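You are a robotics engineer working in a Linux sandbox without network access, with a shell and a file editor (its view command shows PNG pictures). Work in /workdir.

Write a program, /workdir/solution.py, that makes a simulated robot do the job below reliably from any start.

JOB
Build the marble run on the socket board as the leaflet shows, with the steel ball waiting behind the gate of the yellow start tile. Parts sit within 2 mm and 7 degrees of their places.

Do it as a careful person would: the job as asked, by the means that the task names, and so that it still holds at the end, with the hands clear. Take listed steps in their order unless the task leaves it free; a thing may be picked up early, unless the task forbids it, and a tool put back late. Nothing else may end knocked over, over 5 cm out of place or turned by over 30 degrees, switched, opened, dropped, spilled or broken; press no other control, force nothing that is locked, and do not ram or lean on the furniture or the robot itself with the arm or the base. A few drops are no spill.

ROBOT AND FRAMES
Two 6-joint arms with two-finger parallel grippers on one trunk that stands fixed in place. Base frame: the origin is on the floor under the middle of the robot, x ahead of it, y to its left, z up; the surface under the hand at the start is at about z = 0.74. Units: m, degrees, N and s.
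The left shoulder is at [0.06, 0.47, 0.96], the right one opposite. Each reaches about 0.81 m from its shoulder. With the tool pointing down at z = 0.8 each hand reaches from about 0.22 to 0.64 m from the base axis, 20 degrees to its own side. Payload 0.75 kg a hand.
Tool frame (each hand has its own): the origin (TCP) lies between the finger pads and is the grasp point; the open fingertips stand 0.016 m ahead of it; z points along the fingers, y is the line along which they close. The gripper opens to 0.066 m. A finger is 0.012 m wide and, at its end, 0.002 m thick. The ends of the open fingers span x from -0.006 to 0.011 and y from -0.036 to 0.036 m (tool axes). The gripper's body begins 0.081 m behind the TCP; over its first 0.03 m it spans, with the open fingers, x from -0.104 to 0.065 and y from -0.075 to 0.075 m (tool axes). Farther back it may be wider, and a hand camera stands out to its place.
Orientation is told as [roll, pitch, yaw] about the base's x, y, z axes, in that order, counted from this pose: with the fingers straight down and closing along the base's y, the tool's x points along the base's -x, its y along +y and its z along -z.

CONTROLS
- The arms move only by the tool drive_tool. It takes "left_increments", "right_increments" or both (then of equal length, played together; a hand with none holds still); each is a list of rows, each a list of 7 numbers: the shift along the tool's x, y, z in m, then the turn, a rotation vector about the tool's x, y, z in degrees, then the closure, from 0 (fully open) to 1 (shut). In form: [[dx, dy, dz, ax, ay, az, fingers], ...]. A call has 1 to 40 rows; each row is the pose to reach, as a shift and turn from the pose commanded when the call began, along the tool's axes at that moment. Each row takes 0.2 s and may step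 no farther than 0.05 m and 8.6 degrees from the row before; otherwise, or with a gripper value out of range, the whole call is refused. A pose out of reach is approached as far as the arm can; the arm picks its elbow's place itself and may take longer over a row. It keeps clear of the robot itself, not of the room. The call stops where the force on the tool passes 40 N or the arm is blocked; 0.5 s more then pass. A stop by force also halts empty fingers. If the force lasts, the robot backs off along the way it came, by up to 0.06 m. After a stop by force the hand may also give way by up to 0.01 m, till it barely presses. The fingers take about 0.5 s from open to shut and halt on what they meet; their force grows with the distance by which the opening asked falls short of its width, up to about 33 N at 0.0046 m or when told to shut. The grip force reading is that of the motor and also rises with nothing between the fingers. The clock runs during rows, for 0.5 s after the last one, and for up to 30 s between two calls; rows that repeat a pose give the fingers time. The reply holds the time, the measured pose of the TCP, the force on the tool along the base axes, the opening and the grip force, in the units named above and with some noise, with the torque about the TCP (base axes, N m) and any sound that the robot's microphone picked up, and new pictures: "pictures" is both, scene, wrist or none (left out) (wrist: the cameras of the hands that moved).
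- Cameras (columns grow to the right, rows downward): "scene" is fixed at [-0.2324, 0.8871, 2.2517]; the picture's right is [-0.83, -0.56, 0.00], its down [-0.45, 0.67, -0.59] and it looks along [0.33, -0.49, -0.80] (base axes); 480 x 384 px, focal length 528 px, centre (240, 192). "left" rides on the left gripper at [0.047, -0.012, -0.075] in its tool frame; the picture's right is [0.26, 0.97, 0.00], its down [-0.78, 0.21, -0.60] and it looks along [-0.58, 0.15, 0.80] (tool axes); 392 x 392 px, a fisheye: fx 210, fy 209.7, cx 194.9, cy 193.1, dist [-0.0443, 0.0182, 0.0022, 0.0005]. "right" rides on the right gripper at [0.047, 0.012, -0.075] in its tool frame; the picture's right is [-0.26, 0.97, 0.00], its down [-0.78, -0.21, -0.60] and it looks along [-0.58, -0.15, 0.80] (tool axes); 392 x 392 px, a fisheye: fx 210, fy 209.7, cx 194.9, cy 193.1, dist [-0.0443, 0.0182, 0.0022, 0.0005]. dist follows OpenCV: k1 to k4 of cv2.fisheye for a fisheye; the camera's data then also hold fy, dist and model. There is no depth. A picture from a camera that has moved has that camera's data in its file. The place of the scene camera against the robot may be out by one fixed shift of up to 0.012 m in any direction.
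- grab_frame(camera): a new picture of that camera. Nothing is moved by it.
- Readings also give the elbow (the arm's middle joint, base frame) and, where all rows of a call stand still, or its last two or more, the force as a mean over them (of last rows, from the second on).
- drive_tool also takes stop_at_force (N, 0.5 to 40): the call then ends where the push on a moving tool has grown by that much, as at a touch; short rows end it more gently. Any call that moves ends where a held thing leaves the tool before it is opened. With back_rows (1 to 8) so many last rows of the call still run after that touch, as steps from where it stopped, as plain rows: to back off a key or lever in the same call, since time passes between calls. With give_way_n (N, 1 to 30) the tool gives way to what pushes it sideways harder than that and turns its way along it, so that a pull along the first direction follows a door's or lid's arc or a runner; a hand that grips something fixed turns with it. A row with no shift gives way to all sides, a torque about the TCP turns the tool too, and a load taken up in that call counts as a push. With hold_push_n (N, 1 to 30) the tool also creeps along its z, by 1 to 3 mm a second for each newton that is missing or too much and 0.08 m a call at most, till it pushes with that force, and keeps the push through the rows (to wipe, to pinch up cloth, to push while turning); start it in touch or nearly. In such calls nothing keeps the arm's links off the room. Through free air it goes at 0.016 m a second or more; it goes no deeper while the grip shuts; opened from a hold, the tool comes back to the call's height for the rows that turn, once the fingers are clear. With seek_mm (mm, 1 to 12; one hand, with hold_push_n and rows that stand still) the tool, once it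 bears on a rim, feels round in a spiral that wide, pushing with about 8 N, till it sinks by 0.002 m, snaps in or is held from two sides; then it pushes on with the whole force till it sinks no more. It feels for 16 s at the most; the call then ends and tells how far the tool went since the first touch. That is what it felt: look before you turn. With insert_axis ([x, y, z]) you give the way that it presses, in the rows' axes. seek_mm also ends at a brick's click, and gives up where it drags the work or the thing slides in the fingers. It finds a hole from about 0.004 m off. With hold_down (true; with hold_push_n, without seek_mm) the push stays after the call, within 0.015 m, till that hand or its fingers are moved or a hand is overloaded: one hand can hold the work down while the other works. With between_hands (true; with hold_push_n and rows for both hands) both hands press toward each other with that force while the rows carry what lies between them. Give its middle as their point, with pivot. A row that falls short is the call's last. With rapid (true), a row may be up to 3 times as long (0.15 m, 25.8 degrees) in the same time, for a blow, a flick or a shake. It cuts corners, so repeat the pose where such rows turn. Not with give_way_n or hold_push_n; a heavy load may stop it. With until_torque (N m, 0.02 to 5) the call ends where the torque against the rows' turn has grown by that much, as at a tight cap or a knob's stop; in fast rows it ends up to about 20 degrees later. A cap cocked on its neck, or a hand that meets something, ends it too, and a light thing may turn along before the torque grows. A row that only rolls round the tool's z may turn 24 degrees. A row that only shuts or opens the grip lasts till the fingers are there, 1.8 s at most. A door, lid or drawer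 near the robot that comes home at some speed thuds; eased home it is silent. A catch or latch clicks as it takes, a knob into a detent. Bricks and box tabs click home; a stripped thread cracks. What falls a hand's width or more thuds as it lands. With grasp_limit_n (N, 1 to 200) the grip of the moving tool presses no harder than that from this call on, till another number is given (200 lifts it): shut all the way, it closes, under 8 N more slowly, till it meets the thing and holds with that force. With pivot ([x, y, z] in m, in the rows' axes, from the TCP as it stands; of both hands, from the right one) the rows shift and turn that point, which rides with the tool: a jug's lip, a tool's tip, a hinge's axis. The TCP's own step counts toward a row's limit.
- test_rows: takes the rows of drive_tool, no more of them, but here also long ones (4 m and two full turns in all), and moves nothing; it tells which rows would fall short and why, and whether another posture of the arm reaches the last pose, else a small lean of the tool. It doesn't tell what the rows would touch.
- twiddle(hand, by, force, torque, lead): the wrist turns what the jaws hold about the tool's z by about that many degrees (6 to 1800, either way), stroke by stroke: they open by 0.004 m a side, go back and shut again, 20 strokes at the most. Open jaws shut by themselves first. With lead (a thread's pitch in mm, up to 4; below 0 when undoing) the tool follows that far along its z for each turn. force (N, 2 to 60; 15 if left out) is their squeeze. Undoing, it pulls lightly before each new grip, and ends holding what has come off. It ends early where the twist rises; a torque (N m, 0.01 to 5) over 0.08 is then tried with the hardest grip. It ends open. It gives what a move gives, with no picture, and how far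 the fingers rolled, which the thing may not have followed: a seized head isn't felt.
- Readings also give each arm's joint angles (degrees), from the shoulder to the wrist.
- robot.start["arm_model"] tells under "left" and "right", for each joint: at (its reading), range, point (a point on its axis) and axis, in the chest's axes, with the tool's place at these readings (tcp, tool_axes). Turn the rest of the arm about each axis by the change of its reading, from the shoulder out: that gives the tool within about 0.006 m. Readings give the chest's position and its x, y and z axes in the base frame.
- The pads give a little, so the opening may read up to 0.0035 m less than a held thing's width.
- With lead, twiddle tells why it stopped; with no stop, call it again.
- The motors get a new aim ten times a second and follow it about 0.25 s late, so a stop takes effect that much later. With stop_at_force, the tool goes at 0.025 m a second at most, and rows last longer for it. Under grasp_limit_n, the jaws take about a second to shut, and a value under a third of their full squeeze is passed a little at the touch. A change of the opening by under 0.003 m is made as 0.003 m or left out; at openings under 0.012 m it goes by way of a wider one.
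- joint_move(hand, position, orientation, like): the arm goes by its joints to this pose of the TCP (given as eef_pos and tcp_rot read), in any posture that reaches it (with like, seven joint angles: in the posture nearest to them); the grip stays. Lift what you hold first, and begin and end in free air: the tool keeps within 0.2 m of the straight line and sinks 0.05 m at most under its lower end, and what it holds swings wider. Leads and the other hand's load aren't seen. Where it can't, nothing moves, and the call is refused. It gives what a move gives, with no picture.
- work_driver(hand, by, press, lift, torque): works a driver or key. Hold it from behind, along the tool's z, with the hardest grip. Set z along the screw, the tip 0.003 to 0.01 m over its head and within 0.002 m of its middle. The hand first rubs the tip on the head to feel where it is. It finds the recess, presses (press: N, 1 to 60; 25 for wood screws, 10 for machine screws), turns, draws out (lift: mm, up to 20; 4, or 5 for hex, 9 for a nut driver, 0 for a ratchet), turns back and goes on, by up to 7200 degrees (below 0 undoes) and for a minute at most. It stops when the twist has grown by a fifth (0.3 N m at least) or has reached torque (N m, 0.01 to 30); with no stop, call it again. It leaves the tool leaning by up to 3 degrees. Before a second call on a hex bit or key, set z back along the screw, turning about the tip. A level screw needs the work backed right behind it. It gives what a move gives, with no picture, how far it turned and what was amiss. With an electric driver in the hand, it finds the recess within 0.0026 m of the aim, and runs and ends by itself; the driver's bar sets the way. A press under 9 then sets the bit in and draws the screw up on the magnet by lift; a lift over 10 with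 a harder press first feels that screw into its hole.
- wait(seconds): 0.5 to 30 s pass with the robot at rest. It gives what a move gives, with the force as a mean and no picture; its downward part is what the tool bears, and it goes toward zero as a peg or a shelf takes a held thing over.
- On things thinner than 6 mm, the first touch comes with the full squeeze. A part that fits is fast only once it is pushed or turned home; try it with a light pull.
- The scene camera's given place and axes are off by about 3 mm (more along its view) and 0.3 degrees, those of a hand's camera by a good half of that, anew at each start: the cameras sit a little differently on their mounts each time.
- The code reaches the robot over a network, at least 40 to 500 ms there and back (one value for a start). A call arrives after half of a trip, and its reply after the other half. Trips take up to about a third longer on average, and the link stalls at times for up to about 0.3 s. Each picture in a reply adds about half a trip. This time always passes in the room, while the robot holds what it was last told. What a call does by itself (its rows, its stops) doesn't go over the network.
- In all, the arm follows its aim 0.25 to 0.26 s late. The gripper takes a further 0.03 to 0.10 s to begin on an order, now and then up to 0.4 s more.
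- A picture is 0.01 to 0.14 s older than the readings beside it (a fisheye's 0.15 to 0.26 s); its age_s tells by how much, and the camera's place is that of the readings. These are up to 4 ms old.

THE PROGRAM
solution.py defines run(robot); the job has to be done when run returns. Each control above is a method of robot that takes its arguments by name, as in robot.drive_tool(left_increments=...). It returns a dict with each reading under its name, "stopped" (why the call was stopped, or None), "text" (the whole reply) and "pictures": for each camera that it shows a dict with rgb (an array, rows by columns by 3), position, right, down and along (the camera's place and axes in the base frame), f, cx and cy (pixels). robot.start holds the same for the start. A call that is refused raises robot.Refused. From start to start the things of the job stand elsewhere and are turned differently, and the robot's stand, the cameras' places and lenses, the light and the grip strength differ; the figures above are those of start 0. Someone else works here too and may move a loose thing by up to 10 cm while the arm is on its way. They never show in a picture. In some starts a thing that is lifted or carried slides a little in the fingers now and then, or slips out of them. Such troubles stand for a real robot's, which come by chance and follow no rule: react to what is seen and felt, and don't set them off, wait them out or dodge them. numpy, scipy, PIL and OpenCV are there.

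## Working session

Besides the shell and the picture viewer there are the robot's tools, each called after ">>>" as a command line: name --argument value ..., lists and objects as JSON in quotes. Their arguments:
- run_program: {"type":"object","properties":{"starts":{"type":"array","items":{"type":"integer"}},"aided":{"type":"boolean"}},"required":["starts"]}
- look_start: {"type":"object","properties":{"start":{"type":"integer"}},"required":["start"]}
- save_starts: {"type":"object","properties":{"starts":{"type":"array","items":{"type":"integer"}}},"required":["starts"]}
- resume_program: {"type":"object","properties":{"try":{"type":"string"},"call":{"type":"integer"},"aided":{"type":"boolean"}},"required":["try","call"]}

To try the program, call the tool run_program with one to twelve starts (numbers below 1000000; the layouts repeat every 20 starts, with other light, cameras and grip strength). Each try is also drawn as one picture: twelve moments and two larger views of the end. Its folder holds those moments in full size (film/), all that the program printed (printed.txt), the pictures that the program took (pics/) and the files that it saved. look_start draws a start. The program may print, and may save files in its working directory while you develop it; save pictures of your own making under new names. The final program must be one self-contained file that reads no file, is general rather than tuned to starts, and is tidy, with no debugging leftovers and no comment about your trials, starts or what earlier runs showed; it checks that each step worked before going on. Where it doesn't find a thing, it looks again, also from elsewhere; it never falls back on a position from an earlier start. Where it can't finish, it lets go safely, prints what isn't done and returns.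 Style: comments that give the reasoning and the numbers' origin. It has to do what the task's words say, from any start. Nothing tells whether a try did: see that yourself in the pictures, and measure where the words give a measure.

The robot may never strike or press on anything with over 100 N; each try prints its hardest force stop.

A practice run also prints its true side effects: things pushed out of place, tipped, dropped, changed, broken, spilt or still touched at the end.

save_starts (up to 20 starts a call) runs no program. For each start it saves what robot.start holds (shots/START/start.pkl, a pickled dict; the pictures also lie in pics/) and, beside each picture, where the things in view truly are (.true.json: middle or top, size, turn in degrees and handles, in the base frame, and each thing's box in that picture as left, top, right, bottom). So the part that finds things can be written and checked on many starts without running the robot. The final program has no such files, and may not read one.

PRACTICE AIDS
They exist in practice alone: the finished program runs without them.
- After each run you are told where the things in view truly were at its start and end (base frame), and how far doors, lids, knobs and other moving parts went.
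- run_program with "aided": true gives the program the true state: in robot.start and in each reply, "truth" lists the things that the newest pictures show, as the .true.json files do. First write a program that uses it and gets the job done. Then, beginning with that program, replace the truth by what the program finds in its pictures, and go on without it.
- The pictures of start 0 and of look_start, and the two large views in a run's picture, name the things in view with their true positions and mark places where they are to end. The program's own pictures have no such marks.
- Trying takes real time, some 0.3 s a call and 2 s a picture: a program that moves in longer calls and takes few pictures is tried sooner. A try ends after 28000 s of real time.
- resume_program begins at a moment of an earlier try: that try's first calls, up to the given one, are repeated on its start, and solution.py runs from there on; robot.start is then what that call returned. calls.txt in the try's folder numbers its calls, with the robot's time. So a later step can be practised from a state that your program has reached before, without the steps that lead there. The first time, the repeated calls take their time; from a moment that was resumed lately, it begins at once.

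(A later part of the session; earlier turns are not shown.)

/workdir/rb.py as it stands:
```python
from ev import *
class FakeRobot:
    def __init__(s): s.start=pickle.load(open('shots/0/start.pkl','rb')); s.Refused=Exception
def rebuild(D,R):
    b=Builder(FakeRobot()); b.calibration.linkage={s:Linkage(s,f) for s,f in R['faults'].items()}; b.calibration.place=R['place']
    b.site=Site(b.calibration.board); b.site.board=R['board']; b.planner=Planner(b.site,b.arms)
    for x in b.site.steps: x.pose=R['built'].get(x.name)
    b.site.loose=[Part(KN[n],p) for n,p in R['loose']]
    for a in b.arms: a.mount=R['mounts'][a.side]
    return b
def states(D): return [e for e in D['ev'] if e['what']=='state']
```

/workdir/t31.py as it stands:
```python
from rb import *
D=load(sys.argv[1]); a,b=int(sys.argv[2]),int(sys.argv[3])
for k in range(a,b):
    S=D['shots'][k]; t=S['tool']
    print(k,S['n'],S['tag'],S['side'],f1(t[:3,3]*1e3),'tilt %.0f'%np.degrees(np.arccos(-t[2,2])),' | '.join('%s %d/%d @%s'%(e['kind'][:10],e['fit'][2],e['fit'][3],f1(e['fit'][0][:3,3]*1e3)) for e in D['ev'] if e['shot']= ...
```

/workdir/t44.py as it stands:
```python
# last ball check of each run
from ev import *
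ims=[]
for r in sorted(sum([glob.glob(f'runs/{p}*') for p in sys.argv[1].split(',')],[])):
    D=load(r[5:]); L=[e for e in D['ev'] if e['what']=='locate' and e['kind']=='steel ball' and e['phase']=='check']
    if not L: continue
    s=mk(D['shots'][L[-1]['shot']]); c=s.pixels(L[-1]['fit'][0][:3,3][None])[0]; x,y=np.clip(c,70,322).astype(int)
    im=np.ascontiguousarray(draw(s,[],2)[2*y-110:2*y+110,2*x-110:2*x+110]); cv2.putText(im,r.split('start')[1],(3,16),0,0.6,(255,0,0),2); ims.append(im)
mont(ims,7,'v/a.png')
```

>>> run_program --starts '[163,166,170,164,178,168,171,172,173,175,176,177]'

```text
start 163: the program ran to its end; ended at 820 s after 497 calls; force stops 0; side effects: none; picture: runs/031_start163/film.png
truly, at the start (base frame, m): socket board middle [0.557, 0.11, 0.748], turned -95.0 degrees; teal riser middle [0.404, 0.477, 0.75], turned 74.0 degrees; teal riser middle [0.401, 0.343, 0.751], turned -150.0 degrees; teal riser middle [0.474, 0.487, 0.751], turned -170.0 degrees; teal riser middle [0.473, 0.353, 0.75], turned -108.0 degrees; teal riser middle [0.546, 0.459, 0.75], turned -106.0 degrees; teal riser middle [0.546, 0.371, 0.75], turned -78.0 degrees; teal riser middle [0.618, 0.459, 0.75], turned -95.0 degrees; teal riser middle [0.618, 0.371, 0.75], turned -66.0 degrees; yellow start tile middle [0.391, -0.297, 0.754], turned -14.0 degrees; white bend tile middle [0.482, -0.187, 0.751], turned 76.0 degrees; white bend tile middle [0.489, -0.295, 0.751], turned 11.0 degrees; orange catch tile middle [0.388, -0.189, 0.751], turned -124.0 degrees; short track rail middle [0.55, -0.187, 0.754], turned -89.0 degrees; long track rail middle [0.598, -0.238, 0.754], turned -89.0 degrees; short track rail middle [0.553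, -0.291, 0.754], turned -89.0 degrees
truly, at the end (base frame, m): socket board middle [0.557, 0.11, 0.748], turned -95.0 degrees; teal riser middle [0.519, 0.264, 0.77], turned 25.0 degrees; teal riser middle [0.601, 0.016, 0.76], turned 146.0 degrees; teal riser middle [0.519, 0.264, 0.79], turned 84.0 degrees; teal riser middle [0.519, 0.264, 0.78], turned -156.0 degrees; teal riser middle [0.617, 0.195, 0.76], turned -95.0 degrees; teal riser middle [0.518, 0.264, 0.76], turned -155.0 degrees; teal riser middle [0.617, 0.195, 0.77], turned -95.0 degrees; yellow start tile middle [0.519, 0.264, 0.803], turned -36.0 degrees; white bend tile middle [0.617, 0.194, 0.79], turned 85.0 degrees; white bend tile middle [0.601, 0.016, 0.77], turned 25.0 degrees; orange catch tile middle [0.492, -0.035, 0.76], turned -156.0 degrees; short track rail middle [0.547, -0.01, 0.766], turned -155.0 degrees; long track rail middle [0.609, 0.105, 0.781], turned -95.0 degrees; short track rail middle [0.568, 0.229, 0.796], turned -35.0 degrees; tile tray middle [0.485, -0.242, 0.746], turned -88.0 degrees
truly, parts that move: blue release key slides from 0 (shut) to 5 (open) mm: -0 at the start, -0 to -0 on the way, -0 at the end
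clock 820 calls 497 shots 131

start 166: the program ran to its end; ended at 1126 s after 597 calls; force stops 0; side effects: none; picture: runs/031_start166/film.png
truly, at the start (base frame, m): socket board middle [0.498, 0.093, 0.748], turned 99.0 degrees; teal riser middle [0.352, 0.459, 0.75], turned -83.0 degrees; teal riser middle [0.352, 0.371, 0.75], turned -101.0 degrees; teal riser middle [0.427, 0.445, 0.75], turned -82.0 degrees; teal riser middle [0.424, 0.371, 0.75], turned -87.0 degrees; teal riser middle [0.496, 0.459, 0.75], turned -106.0 degrees; teal riser middle [0.496, 0.371, 0.75], turned -78.0 degrees; teal riser middle [0.572, 0.488, 0.751], turned 134.0 degrees; teal riser middle [0.581, 0.389, 0.75], turned -115.0 degrees; yellow start tile middle [0.366, -0.303, 0.754], turned -16.0 degrees; white bend tile middle [0.462, -0.197, 0.751], turned 74.0 degrees; white bend tile middle [0.458, -0.323, 0.751], turned -165.0 degrees; orange catch tile middle [0.368, -0.195, 0.751], turned -126.0 degrees; short track rail middle [0.53, -0.201, 0.754], turned -91.0 degrees; long track rail middle [0.575, -0.254, 0.754], turned -91.0 degrees; short track rail middle [0.528, -0.305, 0.754], turned -91.0 degrees
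truly, at the end (base frame, m): socket board middle [0.498, 0.093, 0.748], turned 99.0 degrees; teal riser middle [0.573, -0.047, 0.79], turned 39.0 degrees; teal riser middle [0.572, -0.047, 0.78], turned 39.0 degrees; teal riser middle [0.572, -0.047, 0.76], turned 98.0 degrees; teal riser middle [0.572, -0.047, 0.77], turned 39.0 degrees; yellow start tile middle [0.573, -0.047, 0.803], turned 158.0 degrees; white bend tile middle [0.46, -0.004, 0.79], turned -82.0 degrees; long track rail middle [0.446, 0.085, 0.781], turned -81.0 degrees; short track rail middle [0.516, -0.025, 0.796], turned -20.0 degrees; steel ball middle [0.581, -0.051, 0.812], turned 159.0 degrees; tile tray middle [0.462, -0.253, 0.746], turned -91.0 degrees; riser tray middle [0.46, 0.415, 0.744], turned -90.0 degrees; shirt basket middle [0.715, -0.505, 0.785], turned 180.0 degrees; yellow t-shirt middle [0.724, -0.508, 0.776], its own corners (two of the hem, then the upper outer ends) [[0.72, -0.429, 0.745], [0.728, -0.501, 0.745], [0.626, -0.557, 0.745], [0.801, -0.453, 0.745]], the middle of its top edge [0.701, -0.592, 0.749], 20% lying open; black plug middle [0.56, 0.888, 0.746], turned -180.0 degrees
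truly, parts that move: blue release key slides from 0 (shut) to 5 (open) mm: -0 at the start, -0 to -0 on the way, -0 at the end
Trouble: the teal riser is no longer where it was seen
clock 1126 calls 597 shots 147

start 170: the program ran to its end; ended at 750 s after 516 calls; force stops 0; side effects: none; picture: runs/031_start170/film.png
truly, at the start (base frame, m): socket board middle [0.52, 0.041, 0.748], turned -89.0 degrees; teal riser middle [0.352, 0.409, 0.75], turned -83.0 degrees; teal riser middle [0.352, 0.321, 0.75], turned -101.0 degrees; teal riser middle [0.424, 0.409, 0.75], turned -70.0 degrees; teal riser middle [0.423, 0.297, 0.75], turned -49.0 degrees; teal riser middle [0.496, 0.409, 0.75], turned -106.0 degrees; teal riser middle [0.498, 0.288, 0.751], turned 94.0 degrees; teal riser middle [0.568, 0.409, 0.75], turned -95.0 degrees; teal riser middle [0.568, 0.307, 0.75], turned -155.0 degrees; yellow start tile middle [0.363, -0.333, 0.754], turned -15.0 degrees; white bend tile middle [0.457, -0.225, 0.751], turned 75.0 degrees; white bend tile middle [0.461, -0.333, 0.751], turned 10.0 degrees; orange catch tile middle [0.363, -0.225, 0.751], turned -125.0 degrees; short track rail middle [0.525, -0.226, 0.754], turned -90.0 degrees; long track rail middle [0.571, -0.278, 0.754], turned -90.0 degrees; short track rail middle [0.525, -0.33, 0.754], turned -90.0 degrees
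truly, at the end (base frame, m): socket board middle [0.52, 0.041, 0.748], turned -89.0 degrees; teal riser middle [0.464, 0.19, 0.78], turned -87.0 degrees; teal riser middle [0.465, 0.19, 0.76], turned 152.0 degrees; teal riser middle [0.464, 0.19, 0.79], turned -87.0 degrees; teal riser middle [0.465, 0.19, 0.77], turned -147.0 degrees; teal riser middle [0.57, 0.132, 0.76], turned 31.0 degrees; teal riser middle [0.57, 0.132, 0.77], turned -89.0 degrees; yellow start tile middle [0.464, 0.19, 0.803], turned -28.0 degrees; white bend tile middle [0.574, -0.048, 0.77], turned 33.0 degrees; white bend tile middle [0.57, 0.132, 0.79], turned 91.0 degrees; orange catch tile middle [0.472, -0.11, 0.76], turned -149.0 degrees; short track rail middle [0.518, 0.161, 0.796], turned -28.0 degrees; long track rail middle [0.572, 0.042, 0.781], turned -89.0 degrees; short track rail middle [0.524, -0.079, 0.766], turned -149.0 degrees; tile tray middle [0.458, -0.28, 0.746], turned -90.0 degrees; riser tray middle [0.46, 0.365, 0.744], turned -90.0 degrees
clock 750 calls 516 shots 133

start 164: the program ran to its end; ended at 828 s after 539 calls; force stops 0; side effects: none; picture: runs/031_start164/film.png
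truly, at the start (base frame, m): socket board middle [0.495, 0.097, 0.748], turned -96.0 degrees; teal riser middle [0.352, 0.459, 0.75], turned -83.0 degrees; teal riser middle [0.352, 0.371, 0.75], turned -101.0 degrees; teal riser middle [0.424, 0.459, 0.75], turned -70.0 degrees; teal riser middle [0.424, 0.371, 0.75], turned -87.0 degrees; teal riser middle [0.496, 0.459, 0.75], turned -106.0 degrees; teal riser middle [0.496, 0.371, 0.75], turned -78.0 degrees; teal riser middle [0.568, 0.459, 0.75], turned -95.0 degrees; teal riser middle [0.587, 0.354, 0.751], turned 14.0 degrees; yellow start tile middle [0.352, -0.304, 0.754], turned -9.0 degrees; white bend tile middle [0.435, -0.187, 0.751], turned 81.0 degrees; white bend tile middle [0.45, -0.294, 0.751], turned 16.0 degrees; orange catch tile middle [0.342, -0.196, 0.751], turned -119.0 degrees; short track rail middle [0.503, -0.182, 0.754], turned -84.0 degrees; long track rail middle [0.554, -0.23, 0.754], turned -84.0 degrees; short track rail middle [0.513, -0.286, 0.754], turned -84.0 degrees
truly, at the end (base frame, m): socket board middle [0.495, 0.097, 0.748], turned -96.0 degrees; teal riser middle [0.461, 0.251, 0.79], turned -98.0 degrees; teal riser middle [0.461, 0.251, 0.77], turned -157.0 degrees; teal riser middle [0.461, 0.252, 0.76], turned -157.0 degrees; teal riser middle [0.557, 0.18, 0.76], turned -37.0 degrees; teal riser middle [0.558, 0.18, 0.77], turned -97.0 degrees; teal riser middle [0.46, 0.251, 0.78], turned -38.0 degrees; yellow start tile middle [0.461, 0.251, 0.803], turned -38.0 degrees; white bend tile middle [0.537, 0.002, 0.77], turned 26.0 degrees; white bend tile middle [0.558, 0.181, 0.79], turned 83.0 degrees; orange catch tile middle [0.427, -0.046, 0.76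], turned -156.0 degrees; short track rail middle [0.481, -0.023, 0.766], turned 23.0 degrees; long track rail middle [0.547, 0.092, 0.781], turned 83.0 degrees; short track rail middle [0.509, 0.216, 0.796], turned -35.0 degrees; steel ball middle [0.453, 0.256, 0.812], turned 50.0 degrees; tile tray middle [0.442, -0.242, 0.746], turned -84.0 degrees
clock 828 calls 539 shots 140

start 178: the program ran to its end; ended at 830 s after 479 calls; force stops 0; side effects: none; picture: runs/031_start178/film.png
truly, at the start (base frame, m): socket board middle [0.442, 0.082, 0.748], turned -84.0 degrees; teal riser middle [0.302, 0.459, 0.75], turned -83.0 degrees; teal riser middle [0.302, 0.371, 0.75], turned -101.0 degrees; teal riser middle [0.374, 0.459, 0.75], turned -70.0 degrees; teal riser middle [0.374, 0.371, 0.75], turned -87.0 degrees; teal riser middle [0.446, 0.459, 0.75], turned -106.0 degrees; teal riser middle [0.446, 0.371, 0.75], turned -78.0 degrees; teal riser middle [0.518, 0.459, 0.75], turned -95.0 degrees; teal riser middle [0.518, 0.371, 0.75], turned -66.0 degrees; yellow start tile middle [0.314, -0.299, 0.754], turned -15.0 degrees; white bend tile middle [0.408, -0.191, 0.751], turned 75.0 degrees; white bend tile middle [0.412, -0.299, 0.751], turned 10.0 degrees; orange catch tile middle [0.314, -0.191, 0.751], turned -125.0 degrees; short track rail middle [0.476, -0.193, 0.754], turned -90.0 degrees; long track rail middle [0.522, -0.245, 0.754], turned -90.0 degrees; short track rail middle [0.476, -0.297, 0.754], turned -90.0 degrees
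truly, at the end (base frame, m): socket board middle [0.442, 0.082, 0.748], turned -84.0 degrees; teal riser middle [0.375, 0.226, 0.79], turned -144.0 degrees; teal riser middle [0.375, 0.226, 0.78], turned 155.0 degrees; teal riser middle [0.375, 0.226, 0.77], turned -85.0 degrees; teal riser middle [0.375, 0.226, 0.76], turned -85.0 degrees; teal riser middle [0.485, 0.177, 0.76], turned 156.0 degrees; teal riser middle [0.484, 0.177, 0.77], turned -144.0 degrees; yellow start tile middle [0.375, 0.226, 0.803], turned -24.0 degrees; white bend tile middle [0.502, -0.003, 0.77], turned 35.0 degrees; white bend tile middle [0.485, 0.177, 0.79], turned 96.0 degrees; orange catch tile middle [0.405, -0.072, 0.76], turned -144.0 degrees; short track rail middle [0.43, 0.201, 0.796], turned 156.0 degrees; long track rail middle [0.494, 0.088, 0.781], turned 95.0 degrees; short track rail middle [0.454, -0.037, 0.766], turned -145.0 degrees; steel ball middle [0.367, 0.23, 0.812], turned 66.0 degrees; tile tray middle [0.41, -0.246, 0.746], turned -90.0 degrees
Trouble: the teal riser is no longer where it was seen
clock 830 calls 479 shots 133

start 168: the program ran to its end; ended at 1574 s after 724 calls; force stops 0; side effects: none; picture: runs/031_start168/film.png
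truly, at the start (base frame, m): socket board middle [0.512, 0.072, 0.748], turned -87.0 degrees; teal riser middle [0.352, 0.459, 0.75], turned -83.0 degrees; teal riser middle [0.352, 0.371, 0.75], turned -101.0 degrees; teal riser middle [0.425, 0.489, 0.751], turned -105.0 degrees; teal riser middle [0.424, 0.371, 0.75], turned -87.0 degrees; teal riser middle [0.496, 0.459, 0.75], turned -106.0 degrees; teal riser middle [0.496, 0.371, 0.75], turned -78.0 degrees; teal riser middle [0.581, 0.478, 0.75], turned 87.0 degrees; teal riser middle [0.583, 0.339, 0.751], turned 144.0 degrees; yellow start tile middle [0.364, -0.299, 0.754], turned -15.0 degrees; white bend tile middle [0.458, -0.191, 0.751], turned 75.0 degrees; white bend tile middle [0.462, -0.299, 0.751], turned 10.0 degrees; orange catch tile middle [0.364, -0.191, 0.751], turned -125.0 degrees; short track rail middle [0.526, -0.193, 0.754], turned -90.0 degrees; long track rail middle [0.572, -0.245, 0.754], turned -90.0 degrees; short track rail middle [0.526, -0.297, 0.754], turned -90.0 degrees
truly, at the end (base frame, m): socket board middle [0.512, 0.072, 0.748], turned -87.0 degrees; teal riser middle [0.453, 0.22, 0.76], turned -147.0 degrees; teal riser middle [0.453, 0.22, 0.77], turned -147.0 degrees; teal riser middle [0.452, 0.22, 0.79], turned 152.0 degrees; teal riser middle [0.452, 0.22, 0.78], turned -87.0 degrees; teal riser middle [0.559, 0.165, 0.76], turned -87.0 degrees; teal riser middle [0.559, 0.165, 0.77], turned 93.0 degrees; yellow start tile middle [0.452, 0.221, 0.803], turned -28.0 degrees; white bend tile middle [0.567, -0.015, 0.77], turned 34.0 degrees; white bend tile middle [0.559, 0.166, 0.79], turned 91.0 degrees; orange catch tile middle [0.467, -0.08,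 0.76], turned -147.0 degrees; short track rail middle [0.369, 0.064, 0.743], turned -150.0 degrees; long track rail middle [0.563, 0.075, 0.781], turned 92.0 degrees; short track rail middle [0.518, -0.047, 0.766], turned 32.0 degrees; tile tray middle [0.46, -0.246, 0.746], turned -90.0 degrees; riser tray middle [0.46, 0.415, 0.744], turned -90.0 degrees
Trouble: no arm can take the short track rail to its place
Trouble: no arm can take the short track rail to its place
Trouble: no arm can take the short track rail to its place
Trouble: no arm can take the short track rail to its place
Not done: the rail from tower 1 to 2
clock 1574 calls 724 shots 211

start 171: the program ran to its end; ended at 863 s after 503 calls; force stops 0; side effects: none; picture: runs/031_start171/film.png
truly, at the start (base frame, m): socket board middle [0.45, 0.004, 0.748], turned -94.0 degrees; teal riser middle [0.302, 0.359, 0.75], turned -83.0 degrees; teal riser middle [0.302, 0.271, 0.75], turned -101.0 degrees; teal riser middle [0.374, 0.359, 0.75], turned -70.0 degrees; teal riser middle [0.374, 0.271, 0.75], turned -87.0 degrees; teal riser middle [0.446, 0.359, 0.75], turned -106.0 degrees; teal riser middle [0.446, 0.271, 0.75], turned -78.0 degrees; teal riser middle [0.531, 0.373, 0.75], turned 50.0 degrees; teal riser middle [0.518, 0.271, 0.75], turned -66.0 degrees; yellow start tile middle [0.322, -0.396, 0.754], turned -12.0 degrees; white bend tile middle [0.41, -0.282, 0.751], turned 78.0 degrees; white bend tile middle [0.408, -0.392, 0.751], turned -85.0 degrees; orange catch tile middle [0.316, -0.288, 0.751], turned -122.0 degrees; short track rail middle [0.478, -0.28, 0.754], turned -87.0 degrees; long track rail middle [0.527, -0.329, 0.754], turned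 -87.0 degrees; short track rail middle [0.484, -0.384, 0.754], turned -87.0 degrees
truly, at the end (base frame, m): socket board middle [0.45, 0.004, 0.748], turned -95.0 degrees; teal riser middle [0.41, 0.158, 0.77], turned -154.0 degrees; teal riser middle [0.411, 0.158, 0.78], turned -95.0 degrees; teal riser middle [0.494, -0.09, 0.76], turned 26.0 degrees; teal riser middle [0.41, 0.158, 0.76], turned 146.0 degrees; teal riser middle [0.509, 0.09, 0.77], turned -95.0 degrees; teal riser middle [0.509, 0.09, 0.76], turned 26.0 degrees; yellow start tile middle [0.411, 0.158, 0.803], turned -34.0 degrees; white bend tile middle [0.509, 0.09, 0.79], turned 86.0 degrees; white bend tile middle [0.495, -0.09, 0.77], turned 27.0 degrees; orange catch tile middle [0.386, -0.141, 0.76], turned -155.0 degrees; short track rail middle [0.46, 0.124, 0.796], turned 145.0 degrees; long track rail middle [0.502, 0.002, 0.781], turned 85.0 degrees; short track rail middle [0.44, -0.116, 0.766], turned -155.0 degrees; steel ball middle [0.403, 0.163, 0.812], turned 53.0 degrees; tile tray middle [0.414, -0.336, 0.746], turned -87.0 degrees
Trouble: the teal riser is no longer where it was seen
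the white bend tile of tower 3: it lies askew
clock 863 calls 503 shots 138

start 172: the program ran to its end; ended at 714 s after 438 calls; force stops 0; side effects: none; picture: runs/031_start172/film.png
truly, at the start (base frame, m): socket board middle [0.447, 0.058, 0.748], turned -86.0 degrees; teal riser middle [0.302, 0.409, 0.75], turned -83.0 degrees; teal riser middle [0.302, 0.321, 0.75], turned -101.0 degrees; teal riser middle [0.374, 0.409, 0.75], turned -70.0 degrees; teal riser middle [0.374, 0.321, 0.75], turned -87.0 degrees; teal riser middle [0.446, 0.409, 0.75], turned -106.0 degrees; teal riser middle [0.446, 0.321, 0.75], turned -78.0 degrees; teal riser middle [0.518, 0.409, 0.75], turned -95.0 degrees; teal riser middle [0.518, 0.321, 0.75], turned -66.0 degrees; yellow start tile middle [0.293, -0.362, 0.754], turned -11.0 degrees; white bend tile middle [0.379, -0.247, 0.751], turned 79.0 degrees; white bend tile middle [0.391, -0.355, 0.751], turned 14.0 degrees; orange catch tile middle [0.285, -0.254, 0.751], turned -121.0 degrees; short track rail middle [0.447, -0.244, 0.754], turned -86.0 degrees; long track rail middle [0.497, -0.293, 0.754], turned -86.0 degrees; short track rail middle [0.455, -0.348, 0.754], turned -86.0 degrees
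truly, at the end (base frame, m): socket board middle [0.447, 0.058, 0.748], turned -86.0 degrees; teal riser middle [0.384, 0.205, 0.79], turned -146.0 degrees; teal riser middle [0.384, 0.204, 0.77], turned 154.0 degrees; teal riser middle [0.492, 0.152, 0.76], turned -146.0 degrees; teal riser middle [0.384, 0.204, 0.78], turned 154.0 degrees; teal riser middle [0.384, 0.205, 0.76], turned -86.0 degrees; teal riser middle [0.492, 0.152, 0.77], turned -145.0 degrees; yellow start tile middle [0.384, 0.205, 0.803], turned -26.0 degrees; white bend tile middle [0.505, -0.028, 0.77], turned 35.0 degrees; white bend tile middle [0.492, 0.152, 0.79], turned 94.0 degrees; orange catch tile middle [0.406, -0.095, 0.76], turned -146.0 degrees; short track rail middle [0.456, -0.062, 0.766], turned 33.0 degrees; long track rail middle [0.499, 0.063, 0.781], turned 94.0 degrees; short track rail middle [0.438, 0.178, 0.796], turned 154.0 degrees; steel ball middle [0.375, 0.209, 0.812], turned 172.0 degrees; tile tray middle [0.384, -0.301, 0.746], turned -86.0 degrees
truly, parts that move: blue release key slides from 0 (shut) to 5 (open) mm: -0 at the start, -0 to -0 on the way, -0 at the end
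clock 713 calls 438 shots 122

start 173: the program ran to its end; ended at 845 s after 502 calls; force stops 0; side effects: none; picture: runs/031_start173/film.png
truly, at the start (base frame, m): socket board middle [0.45, -0.02, 0.748], turned -92.0 degrees; teal riser middle [0.302, 0.359, 0.75], turned -83.0 degrees; teal riser middle [0.302, 0.271, 0.75], turned -101.0 degrees; teal riser middle [0.374, 0.359, 0.75], turned -70.0 degrees; teal riser middle [0.374, 0.271, 0.75], turned -87.0 degrees; teal riser middle [0.446, 0.359, 0.75], turned -106.0 degrees; teal riser middle [0.445, 0.251, 0.75], turned -103.0 degrees; teal riser middle [0.538, 0.384, 0.751], turned 161.0 degrees; teal riser middle [0.518, 0.271, 0.75], turned -66.0 degrees; yellow start tile middle [0.322, -0.398, 0.754], turned -17.0 degrees; white bend tile middle [0.419, -0.293, 0.751], turned 73.0 degrees; white bend tile middle [0.42, -0.401, 0.751], turned 8.0 degrees; orange catch tile middle [0.325, -0.29, 0.751], turned -127.0 degrees; short track rail middle [0.487, -0.297, 0.754], turned -92.0 degrees; long track rail middle [0.531, -0.35, 0.754], turned -92.0 degrees; short track rail middle [0.484, -0.401, 0.754], turned -92.0 degrees
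truly, at the end (base frame, m): socket board middle [0.45, -0.02, 0.748], turned -92.0 degrees; teal riser middle [0.499, -0.112, 0.76], turned -151.0 degrees; teal riser middle [0.505, 0.068, 0.77], turned -92.0 degrees; teal riser middle [0.505, 0.068, 0.76], turned -152.0 degrees; yellow start tile middle [0.403, 0.133, 0.803], turned -33.0 degrees; white bend tile middle [0.498, -0.111, 0.77], turned 29.0 degrees; white bend tile middle [0.505, 0.068, 0.79], turned 88.0 degrees; orange catch tile middle [0.393, -0.168, 0.76], turned -151.0 degrees; short track rail middle [0.453, 0.101, 0.796], turned 147.0 degrees; long track rail middle [0.501, -0.023, 0.781], turned -92.0 degrees; short track rail middle [0.445, -0.14, 0.766], turned -153.0 degrees; steel ball middle [0.395, 0.138, 0.812], turned 58.0 degrees; tile tray middle [0.42, -0.347, 0.746], turned -92.0 degrees; black plug middle [0.51, 0.788, 0.746], turned -180.0 degrees; riser tray middle [0.41, 0.315, 0.744], turned -90.0 degrees; shirt basket middle [0.665, -0.605, 0.785], turned -180.0 degrees
Trouble: the teal riser is no longer where it was seen
clock 845 calls 502 shots 138

start 175: the program ran to its end; ended at 735 s after 450 calls; force stops 0; side effects: none; picture: runs/031_start175/film.png
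truly, at the start (base frame, m): socket board middle [0.439, 0.013, 0.748], turned -89.0 degrees; teal riser middle [0.302, 0.359, 0.75], turned -83.0 degrees; teal riser middle [0.302, 0.271, 0.75], turned -101.0 degrees; teal riser middle [0.374, 0.359, 0.75], turned -70.0 degrees; teal riser middle [0.374, 0.271, 0.75], turned -87.0 degrees; teal riser middle [0.446, 0.359, 0.75], turned -106.0 degrees; teal riser middle [0.446, 0.271, 0.75], turned -78.0 degrees; teal riser middle [0.514, 0.392, 0.751], turned 93.0 degrees; teal riser middle [0.536, 0.268, 0.751], turned -111.0 degrees; yellow start tile middle [0.304, -0.388, 0.754], turned -16.0 degrees; white bend tile middle [0.401, -0.282, 0.751], turned 74.0 degrees; white bend tile middle [0.405, -0.407, 0.751], turned 76.0 degrees; orange catch tile middle [0.307, -0.28, 0.751], turned -126.0 degrees; short track rail middle [0.468, -0.286, 0.754], turned -91.0 degrees; long track rail middle [0.513, -0.339, 0.754], turned -91.0 degrees; short track rail middle [0.466, -0.39, 0.754], turned -91.0 degrees
truly, at the end (base frame, m): socket board middle [0.439, 0.013, 0.748], turned -89.0 degrees; teal riser middle [0.385, 0.162, 0.76], turned -149.0 degrees; teal riser middle [0.49, 0.103, 0.76], turned 151.0 degrees; teal riser middle [0.385, 0.162, 0.77], turned 91.0 degrees; yellow start tile middle [0.385, 0.163, 0.803], turned -29.0 degrees; white bend tile middle [0.492, -0.076, 0.77], turned 31.0 degrees; white bend tile middle [0.489, 0.104, 0.79], turned 92.0 degrees; orange catch tile middle [0.388, -0.138, 0.76], turned -149.0 degrees; short track rail middle [0.441, -0.107, 0.766], turned 31.0 degrees; long track rail middle [0.491, 0.014, 0.781], turned 91.0 degrees; short track rail middle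 [0.437, 0.133, 0.796], turned 150.0 degrees; steel ball middle [0.377, 0.167, 0.812], turned -156.0 degrees; tile tray middle [0.401, -0.336, 0.746], turned -91.0 degrees; riser tray middle [0.41, 0.316, 0.744], turned -89.0 degrees; shirt basket middle [0.665, -0.605, 0.785], turned 180.0 degrees; yellow t-shirt middle [0.674, -0.608, 0.776], its own corners (two of the hem, then the upper outer ends) [[0.67, -0.529, 0.745], [0.678, -0.601, 0.745], [0.576, -0.657, 0.745], [0.751, -0.553, 0.745]], the middle of its top edge [0.651, -0.692, 0.749], 20% lying open
clock 735 calls 450 shots 126

start 176: the program ran to its end; ended at 801 s after 514 calls; force stops 0; side effects: none; picture: runs/031_start176/film.png
truly, at the start (base frame, m): socket board middle [0.473, 0.104, 0.748], turned -89.0 degrees; teal riser middle [0.302, 0.459, 0.75], turned -83.0 degrees; teal riser middle [0.302, 0.371, 0.75], turned -101.0 degrees; teal riser middle [0.374, 0.459, 0.75], turned -70.0 degrees; teal riser middle [0.374, 0.371, 0.75], turned -87.0 degrees; teal riser middle [0.446, 0.459, 0.75], turned -106.0 degrees; teal riser middle [0.446, 0.371, 0.75], turned -78.0 degrees; teal riser middle [0.518, 0.459, 0.75], turned -95.0 degrees; teal riser middle [0.518, 0.371, 0.75], turned -66.0 degrees; yellow start tile middle [0.292, -0.303, 0.754], turned -10.0 degrees; white bend tile middle [0.376, -0.187, 0.751], turned 80.0 degrees; white bend tile middle [0.396, -0.315, 0.751], turned 73.0 degrees; orange catch tile middle [0.282, -0.196, 0.751], turned -120.0 degrees; short track rail middle [0.444, -0.183, 0.754], turned -85.0 degrees; long track rail middle [0.494, -0.23, 0.754], turned -85.0 degrees; short track rail middle [0.453, -0.286, 0.754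], turned -85.0 degrees
truly, at the end (base frame, m): socket board middle [0.473, 0.104, 0.748], turned -89.0 degrees; teal riser middle [0.419, 0.253, 0.79], turned -150.0 degrees; teal riser middle [0.419, 0.253, 0.78], turned 150.0 degrees; teal riser middle [0.418, 0.253, 0.77], turned -149.0 degrees; teal riser middle [0.523, 0.195, 0.77], turned 152.0 degrees; teal riser middle [0.523, 0.195, 0.76], turned 151.0 degrees; teal riser middle [0.418, 0.253, 0.76], turned 151.0 degrees; yellow start tile middle [0.419, 0.253, 0.803], turned -30.0 degrees; white bend tile middle [0.522, 0.195, 0.79], turned 90.0 degrees; white bend tile middle [0.527, 0.015, 0.77], turned 31.0 degrees; orange catch tile middle [0.424, -0.047, 0.76], turned -149.0 degrees; short track rail middle [0.471, 0.224, 0.796], turned -29.0 degrees; long track rail middle [0.524, 0.105, 0.781], turned -88.0 degrees; short track rail middle [0.475, -0.016, 0.766], turned 31.0 degrees; steel ball middle [0.411, 0.257, 0.812], turned 63.0 degrees; tile tray middle [0.383, -0.24, 0.746], turned -85.0 degrees
clock 801 calls 514 shots 136

start 177: the program ran to its end; ended at 985 s after 520 calls; force stops 0; side effects: none; picture: runs/031_start177/film.png
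truly, at the start (base frame, m): socket board middle [0.493, -0.013, 0.748], turned -104.0 degrees; teal riser middle [0.354, 0.339, 0.75], turned -111.0 degrees; teal riser middle [0.352, 0.271, 0.75], turned -101.0 degrees; teal riser middle [0.424, 0.359, 0.75], turned -70.0 degrees; teal riser middle [0.424, 0.271, 0.75], turned -87.0 degrees; teal riser middle [0.496, 0.359, 0.75], turned -106.0 degrees; teal riser middle [0.496, 0.271, 0.75], turned -78.0 degrees; teal riser middle [0.568, 0.359, 0.75], turned -95.0 degrees; teal riser middle [0.57, 0.294, 0.75], turned -81.0 degrees; yellow start tile middle [0.364, -0.399, 0.754], turned -15.0 degrees; white bend tile middle [0.458, -0.291, 0.751], turned 75.0 degrees; white bend tile middle [0.454, -0.414, 0.751], turned -170.0 degrees; orange catch tile middle [0.364, -0.291, 0.751], turned -125.0 degrees; short track rail middle [0.526, -0.293, 0.754], turned -90.0 degrees; long track rail middle [0.572, -0.345, 0.754], turned -90.0 degrees; short track rail middle [0.526, -0.397, 0.754], turned -90.0 degrees
truly, at the end (base frame, m): socket board middle [0.493, -0.013, 0.748], turned -104.0 degrees; teal riser middle [0.564, 0.062, 0.76], turned -164.0 degrees; teal riser middle [0.478, 0.145, 0.77], turned -165.0 degrees; teal riser middle [0.478, 0.145, 0.78], turned -105.0 degrees; teal riser middle [0.564, 0.062, 0.77], turned -104.0 degrees; teal riser middle [0.478, 0.145, 0.76], turned -164.0 degrees; yellow start tile middle [0.478, 0.145, 0.803], turned -45.0 degrees; white bend tile middle [0.523, -0.113, 0.77], turned 15.0 degrees; white bend tile middle [0.564, 0.062, 0.79], turned 75.0 degrees; orange catch tile middle [0.407, -0.147, 0.76], turned -162.0 degrees; short track rail middle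 [0.521, 0.104, 0.796], turned -43.0 degrees; long track rail middle [0.544, -0.025, 0.781], turned 77.0 degrees; short track rail middle [0.465, -0.129, 0.766], turned 16.0 degrees; steel ball middle [0.471, 0.151, 0.812], turned 50.0 degrees; tile tray middle [0.46, -0.346, 0.746], turned -90.0 degrees; riser tray middle [0.46, 0.315, 0.744], turned -90.0 degrees
Trouble: the teal riser is no longer where it was seen
clock 984 calls 520 shots 135
```

```bash
cd /workdir && export OMP_NUM_THREADS=1 OPENBLAS_NUM_THREADS=1 && timeout 300 python3 ev.py 031 | cut -c1-700; timeout 100 python3 ev.py 031_start168 'tower 1 to 2' | sed 's/#[0-9]* trac [^;]*;//g; s/B [0-9/]*;//g' | cut -c1-600 | head -20
```

```text
031_start163 r1/3:L40.. r1/2:L20... r2/2:L20.. r3/2:L20.. r1/1:L0.. r2/1:L0.. r3/1:L0.. r4/1:L4... bend/3:R15L40.. bend/2:R15L20.. catch/4:R15.. start/1:R15L0.. rail34:R28.. rail23:R16L28.. rail12:R20L10.. ball:R30L20 str3:+0.5 str2:+0.2 str4:-0.8 str1:-0.6 final:
031_start164 r1/3:L25.. r1/2:L5.... r2/2:L5.. r3/2:L5.. r1/1:L0.. r2/1:L0.... r3/1:L0..... r4/1:L5.... bend/3:R30.. bend/2:R5L0... catch/4:R0... start/1:R5L0.. rail34:R8.. rail23:R6L28..... rail12:R8L7... ball:R15L10 str3:+2.6 str2:-0.7 str4:+0.7 str1:-1.2 final:
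031_start166 r1/1:L0R25..... r2/1:L0TR25.. recover112: r3/1:L0R25.. r4/1:L0R25.. r1/2:L20.. r2/2:L15.. r3/2:L15... r1/3:L0.. start/1:R30.. bend/2:R15... catch/4:R0L5.. bend/3:R0L5.. rail12:R20..X[-1.0 0.0 1.1 0.4 -3.4 0.9] rail23:R10L0.. rail34:R2L6.... ball:R30 str1:-0.6 str2:-1.0 str4:-0.7 str3:-1.9 final:X[-0.2 -0.3 1.7 -1.7 -1.0 0.1]
031_start168 r1/3:L35...... r1/2:L10.. r2/2:L10... r3/2:L10... r1/1:L0.. r2/1:L0.. r3/1:L0... r4/1:L4.. bend/3:R30... bend/2:R5L10.. catch/4:R5... start/1:R0L5.. rail23:R7L32.. rail34:R22.. rail12:R24TTTT recover416: recover448: recover539: recover627: ball:R15L25 str3:+1.5 str2:-1.4 str4:+0.4 str1:-0.3 final:
031_start170 r1/3:L0R30.. r1/2:L13.. r2/2:L15.. r3/2:L15... r1/1:L0.. r2/1:L0.. r3/1:L0.. r4/1:L0.. bend/3:R30.. bend/2:R0L15.... catch/4:R0... start/1:R15L0.. rail23:R2L30... rail34:R6... rail12:R14L10.. ball:R25L20 str3:+1.1 str2:+0.1 str4:-0.3 str1:+0.9 final:
031_start171 r1/2:L10.. r2/2:L10.. r3/2:L10.. r1/3:L0TR10.. recover109: r1/1:L0.. r2/1:L0.. r3/1:L0.. r4/1:L5.. bend/2:R0L10.. bend/3:R5....X[0.5 0.1 2.9 1.9 -3.4 0.0]X[0.3 0.3 3.0 2.3 -4.3 -0.4]X[0.6 0.4 2.3 3.4 -4.8 -0.3]R10.. start/1:R0L0.. catch/4:R0.. rail23:R20.. rail12:R4L2.. rail34:R0.. ball:R45 str2:+0.6 str3:+1.1 str1:+0.0 str4:-0.9 final:X[-2.1 0.2 0.4 -0.0 -1.0 0.1]
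031_start172 r1/3:L30.. r1/2:L0.. r2/2:L0.. r3/2:L0.. r1/1:L0... r2/1:L5.. r3/1:L0.. r4/1:L0.. bend/3:R20.. bend/2:R0L0.. catch/4:R0.. start/1:R0L0.. rail23:R28.. rail34:R2.. rail12:R2L4..X[-1.1 -0.3 1.0 0.9 -2.5 -0.3] ball:R0L15 str3:+0.9 str2:-0.0 str4:-0.5 str1:-0.1 final:
031_start173 r1/2:L10.. r2/2:L10.. r3/2:L10.. r1/3:L0R5..... r1/1:L0.. r2/1:L0.. r3/1:TL0.. recover173: r4/1:L0... bend/2:R0L10.. bend/3:R10... start/1:R0L0... catch/4:R0.. rail23:R2... rail12:R4L2....... rail34:R0.. ball:R40X[nan nan nan nan nan nan] str2:-0.3 str3:+0.5 str1:-1.3 str4:+0.3 final:
031_start175 r1/3:L0R10.. r1/2:L5.. r2/2:L5.. r3/2:L5.. r1/1:L0.. r2/1:L4...... r3/1:L5.. r4/1:L20... bend/3:R10.. bend/2:R0L0.. catch/4:R0.. start/1:R0L0.. rail23:R24.. rail34:R4.. rail12:R0L0.. ball:R45 str3:+0.1 str2:+1.2 str4:-0.1 str1:+0.2 final:
031_start176 r1/3:L25... r1/2:L0.. r2/2:L0.... r3/2:L0.. r1/1:L0.. r2/1:L0.. r3/1:L5... r4/1:L10.... bend/3:R30... catch/4:R0.. bend/2:R5L5... start/1:R0L0.. rail34:R16... rail23:R2L16.. rail12:R4L0.. ball:R15L10 str3:-0.0 str4:+0.1 str2:-1.2 str1:-0.6 final:X[-0.8 -0.1 1.8 -5.1 1.0 -0.1]
031_start177 r1/2:L25.. r2/2:L25... r3/2:L25.... r1/3:TL0R10.. recover112: r1/1:L0... r2/1:L0.. r3/1:L0.. r4/1:L0.. bend/2:R0L25.. bend/3:R10.. start/1:R5L0.. catch/4:R0.. rail23:R22.. rail12:R6L16.. rail34:R0... ball:R10L20 str2:-0.9 str3:-1.5 str1:-1.6 str4:+1.2 final:
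031_start178 r1/3:L25... r1/2:L0.. r2/2:TL0... recover81: r3/2:L0... r1/1:L0... r2/1:L0.. r3/1:L5.. r4/1:L10... bend/3:R25.. catch/4:R0.. bend/2:R0L0.. start/1:R0L0.. rail34:R2.. rail23:R18.. rail12:R6L0.. ball:R5L10 str3:-0.5 str4:-0.0 str2:+0.7 str1:+0.0 final:

== the rail from tower 1 to 2 t=649: #110 appr 66/76 [1.2 0.4 0.2 -0.2 0.1 0.3]; 
  LEG R24 relay c7.8 n=397; #111 pick 56/67 [-0.0 0.1 0.1 -0.9 0.1 -0.1]; gap 12.2 held[-0.4 0.1 -1.0 -0.7 0.3 -0.1]
   #112 put_ 52/66 [0.1 0.2 -0.1 -1.1 0.0 -0.3]; #113 appr 64/76 [-0.8 -1.4 -0.7 9.7 -2.2 0.5]; TROUBLE(n=416) no arm can take the short track rail to its place; TROUBLE(n=448) no arm can take the short track rail to its place; TROUBLE(n=539) no arm can take the short track rail to its place; TROUBLE(n=627) no arm can take the short track rail to its place;
```

```bash
cd /workdir && export OMP_NUM_THREADS=1 OPENBLAS_NUM_THREADS=1 && timeout 300 python3 t44.py 031 && echo ok
```

```text
ok
```

View /workdir/v/a.png

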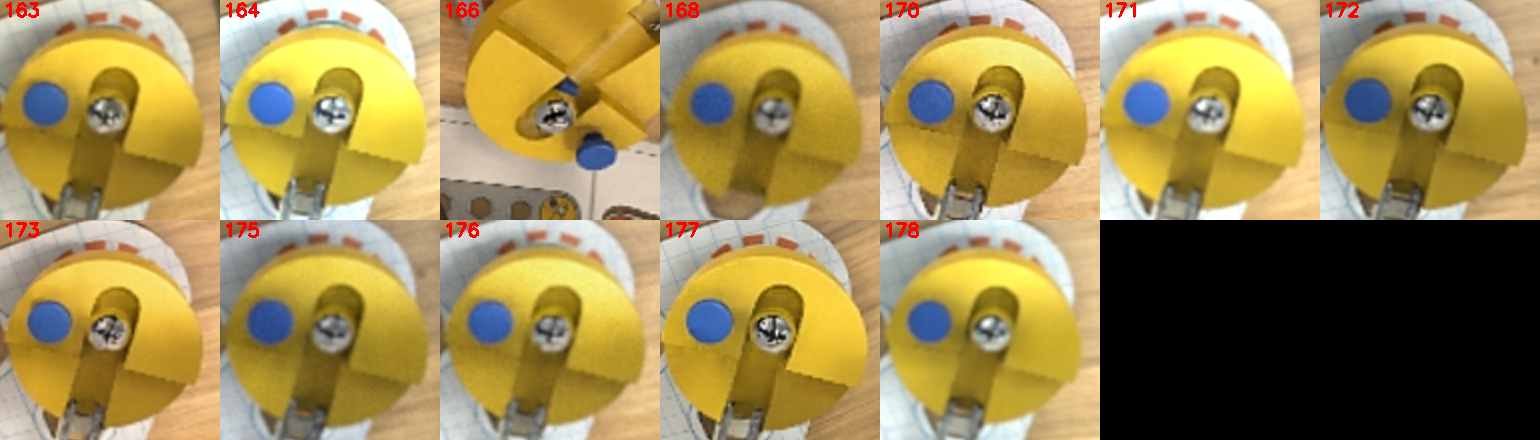

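```bash
cd /workdir && export OMP_NUM_THREADS=1 OPENBLAS_NUM_THREADS=1 && timeout 200 python3 t31.py 031_start168 110 200 | grep -i "short" | cut -c1-330 | head -30
```

```text
110 397 ('the rail from tower 1 to 2', 'approach') right [529.1 -201.7 784.7] tilt 24 short trac 66/76 @[530.2 -191.4 753.6]
111 404 ('the rail from tower 1 to 2', 'pick') right [528.6 -200.2 786.1] tilt 24 short trac 56/67 @[528.2 -191.8 774.1]
112 407 ('the rail from tower 1 to 2', 'put_down') right [364.5 63.0 778.8] tilt 24 short trac 52/66 @[371.8 67.6 766.6]
113 416 ('the rail from tower 1 to 2', 'approach') left [373.6 69.5 778.8] tilt 2 short trac 64/76 @[371.5 64.7 743.5]
115 426 ('recover416', 'check') right [513.2 -50.3 794.9] tilt 33 white bend 80/82 @[570.9 -12.3 766.9] | orange cat 76/77 @[471.1 -77.8 756.7] | short trac 60/68 @[521.4 -44.7 766.6]
118 438 ('the rail from tower 1 to 2', 'find') right [385.7 -256.7 907.7] tilt 10 short trac 12/44 @[353.6 -139.4 744.2] | short trac 34/76 @[353.9 -138.9 747.0] | steel ball 24/24 @[418.9 -244.5 757.0]
119 440 ('the rail from tower 1 to 2', 'find') right [565.3 -256.9 907.3] tilt 10 short trac 13/44 @[531.9 -141.8 754.3] | short trac 36/74 @[531.4 -143.7 757.3] | short trac 23/44 @[569.9 -136.9 758.5] | short trac 24/44 @[565.9 -137.8 751.8] | short trac 21/44 @[578.0 -144.3 760.5] | short trac 19/44 @[576.3 -140.1 754.7] | sh
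120 442 ('the rail from tower 1 to 2', 'find') right [465.9 -256.5 905.0] tilt 10 short trac 26/76 @[532.0 -74.7 762.2] | short trac 34/76 @[527.8 -77.5 760.2] | short trac 11/40 @[432.8 -143.4 755.8] | short trac 19/44 @[433.2 -143.9 760.6] | short trac 18/44 @[531.2 -77.4 756.1] | short trac 37/76 @[528.0 -77.7 759.9] | short 
121 446 ('the rail from tower 1 to 2', 'find') left [370.7 65.0 905.4] tilt 10 short trac 13/28 @[444.6 -25.9 761.7] | short trac 17/33 @[443.8 -22.0 771.4] | short trac 20/69 @[439.5 -37.6 761.8] | short trac 16/32 @[444.8 -35.4 768.7] | short trac 32/70 @[437.8 -27.7 757.0] | short trac 16/38 @[442.5 -30.0 772.5] | short trac 
122 448 ('the rail from tower 1 to 2', 'find') left [388.9 98.7 903.4] tilt 10 short trac 34/76 @[349.7 313.6 751.6] | short trac 40/76 @[349.7 314.5 750.1] | short trac 31/74 @[455.7 178.9 759.9] | short trac 26/38 @[449.3 184.1 759.9] | short trac 8/13 @[477.6 -22.0 764.1] | short trac 13/28 @[474.1 -18.7 764.3] | short trac 2
124 457 ('recover448', 'check') right [514.0 -50.2 796.1] tilt 33 white bend 81/82 @[570.7 -12.4 766.5] | orange cat 78/78 @[471.0 -77.8 756.5] | short trac 60/68 @[521.5 -44.7 766.5]
127 469 ('the rail from tower 1 to 2', 'find') right [384.1 -256.1 906.1] tilt 10 short trac 27/76 @[357.7 -132.3 741.8] | short trac 29/44 @[354.8 -137.6 743.7] | steel ball 24/24 @[418.9 -244.7 757.0]
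128 471 ('the rail from tower 1 to 2', 'find') right [564.7 -258.3 905.9] tilt 10 short trac 10/44 @[533.5 -144.5 755.4] | short trac 24/44 @[530.7 -141.4 759.2] | short trac 17/44 @[578.6 -144.1 760.2] | short trac 28/76 @[571.3 -142.7 757.2] | short trac 23/44 @[570.8 -137.4 755.5] | short trac 27/76 @[563.8 -139.5 755.2] | sh
129 473 ('the rail from tower 1 to 2', 'find') right [466.7 -257.2 903.1] tilt 10 short trac 32/76 @[532.5 -75.3 759.3] | short trac 33/76 @[534.2 -74.6 766.3] | short trac 32/76 @[532.3 -75.5 759.5] | short trac 34/76 @[535.5 -73.6 764.2] | short trac 13/44 @[432.3 -139.6 744.6] | short trac 18/37 @[425.1 -137.9 745.1]
130 477 ('the rail from tower 1 to 2', 'find') left [371.0 64.9 905.6] tilt 10 short trac 19/41 @[436.0 -41.0 757.5] | short trac 28/76 @[435.8 -41.8 759.3] | short trac 25/75 @[437.9 -29.6 756.2] | short trac 17/38 @[443.5 -25.2 769.9] | short trac 18/40 @[437.4 -41.0 757.3] | short trac 29/76 @[435.7 -41.4 759.6]
131 479 ('the rail from tower 1 to 2', 'find') left [387.7 97.6 903.7] tilt 10 short trac 32/76 @[352.2 313.6 751.4] | short trac 40/76 @[349.4 315.8 748.8] | short trac 20/44 @[455.5 179.1 759.5] | short trac 22/43 @[455.8 178.8 762.7] | short trac 6/8 @[477.8 -19.6 764.2] | short trac 6/12 @[475.0 -18.2 767.0] | short trac 30/
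132 481 ('the rail from tower 1 to 2', 'find') left [289.1 99.4 902.8] tilt 10 short trac 34/76 @[345.4 316.5 748.7] | short trac 43/76 @[346.2 320.6 741.5] | short trac 30/76 @[252.8 240.8 749.4] | short trac 26/44 @[252.0 240.7 748.8] | short trac 30/76 @[252.5 238.6 752.7] | short trac 24/44 @[251.3 235.9 756.0] | short trac 
133 483 ('the rail from tower 1 to 2', 'find') left [490.8 101.1 905.5] tilt 10 short trac 26/67 @[430.0 310.2 753.9] | short trac 35/69 @[422.4 302.1 760.0] | short trac 37/74 @[552.9 314.8 751.2] | short trac 31/74 @[555.2 317.8 748.1] | short trac 25/40 @[549.5 309.0 756.8] | short trac 37/76 @[547.6 308.6 753.7] | short trac
134 487 ('the rail from tower 1 to 2', 'find') right [390.3 -101.5 908.4] tilt 10 short trac 53/76 @[371.5 59.7 750.7] | short trac 54/76 @[371.4 59.5 751.2] | short trac 50/76 @[372.3 63.4 744.9] | short trac 52/76 @[372.3 64.3 743.9]
135 489 ('the rail from tower 1 to 2', 'find') right [290.6 -100.4 905.3] tilt 10 short trac 27/53 @[461.9 -19.0 754.0] | short trac 21/36 @[462.0 -18.6 753.5] | short trac 23/42 @[437.6 -64.1 756.3] | short trac 37/66 @[436.3 -63.8 757.9] | short trac 29/54 @[460.8 -19.4 754.9] | short trac 25/56 @[461.6 -20.5 754.3]
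136 491 ('the rail from tower 1 to 2', 'find') right [490.5 -100.5 906.5] tilt 10 short trac 31/76 @[673.4 -96.9 753.2] | short trac 29/76 @[674.9 -96.6 749.1] | short trac 18/39 @[524.3 -81.5 758.4] | short trac 8/17 @[516.7 -62.7 753.4]
137 495 ('the rail from tower 1 to 2', 'find') left [542.5 135.6 906.2] tilt 10 short trac 38/76 @[717.5 142.9 758.3] | short trac 30/44 @[711.5 142.0 756.3] | short trac 35/74 @[699.2 99.0 753.4] | short trac 35/76 @[700.8 99.7 758.2] | short trac 31/76 @[472.4 312.3 755.5] | short trac 35/76 @[472.1 310.0 754.1] | short trac 1
138 497 ('the rail from tower 1 to 2', 'find') left [389.3 298.9 905.2] tilt 10 short trac 31/76 @[350.3 503.4 751.1] | short trac 44/76 @[350.1 505.6 745.5] | short trac 33/76 @[350.7 497.4 757.3] | short trac 36/76 @[350.9 494.1 760.5] | short trac 24/44 @[350.0 513.0 740.8] | short trac 28/44 @[349.4 516.3 738.8] | short trac
139 499 ('the rail from tower 1 to 2', 'find') left [291.2 298.9 905.1] tilt 10 short trac 33/76 @[344.5 498.6 756.3] | short trac 38/72 @[348.9 491.9 759.5] | short trac 26/44 @[347.9 514.1 739.9] | short trac 26/42 @[350.5 511.0 745.5]
140 501 ('the rail from tower 1 to 2', 'find') left [488.9 301.3 908.2] tilt 10 short trac 29/72 @[418.4 502.6 752.9] | short trac 39/76 @[424.4 499.1 755.4] | short trac 17/29 @[413.5 193.7 754.6] | short trac 19/31 @[413.5 193.5 756.1] | short trac 21/44 @[445.4 503.8 751.4] | short trac 39/76 @[444.3 507.3 749.6] | short trac
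141 505 ('the rail from tower 1 to 2', 'find') right [541.9 -133.8 906.9] tilt 10 short trac 23/44 @[675.7 -94.9 755.4] | short trac 25/44 @[672.4 -85.0 753.4] | short trac 31/76 @[708.0 -58.7 759.4] | short trac 34/75 @[706.8 -59.3 756.9] | short trac 24/44 @[629.4 -120.0 753.0] | short trac 25/44 @[626.0 -119.6 757.1] | short 
142 509 ('the rail from tower 1 to 2', 'find') left [590.0 300.5 907.7] tilt 10 short trac 28/72 @[517.1 503.0 752.9] | short trac 23/72 @[518.3 503.5 752.2] | short trac 25/44 @[567.3 503.3 752.4] | short trac 28/44 @[574.0 507.0 751.0] | short trac 24/44 @[576.1 498.9 756.9] | short trac 38/76 @[574.3 496.4 756.2] | short trac
143 513 ('the rail from tower 1 to 2', 'find') right [389.6 -301.9 906.9] tilt 10 short trac 18/39 @[369.8 -140.9 752.7] | short trac 31/74 @[370.3 -141.6 749.7] | short trac 18/44 @[378.8 -144.9 754.8] | short trac 37/76 @[377.8 -145.6 755.8] | short trac 19/44 @[386.5 -142.3 751.0] | short trac 26/76 @[382.4 -140.9 752.5] | sh
145 517 ('the rail from tower 1 to 2', 'find') right [486.7 -302.4 907.0] tilt 10 short trac 25/44 @[475.0 -146.2 756.6] | short trac 32/76 @[474.6 -145.8 756.2] | short trac 28/76 @[532.1 -77.8 759.1] | short trac 31/66 @[522.7 -79.6 764.0] | short trac 17/42 @[468.8 -138.6 745.3] | short trac 30/74 @[468.1 -139.9 747.3] | shor
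146 519 ('the rail from tower 1 to 2', 'find') right [588.0 -302.0 908.0] tilt 10 short trac 24/42 @[573.1 -138.6 754.0] | short trac 24/42 @[569.6 -140.9 752.7] | short trac 31/76 @[676.4 -86.9 752.7] | short trac 29/73 @[673.7 -84.3 752.8] | short trac 20/44 @[573.5 -145.6 757.1] | short trac 30/76 @[572.9 -145.1 756.4] | shor
```

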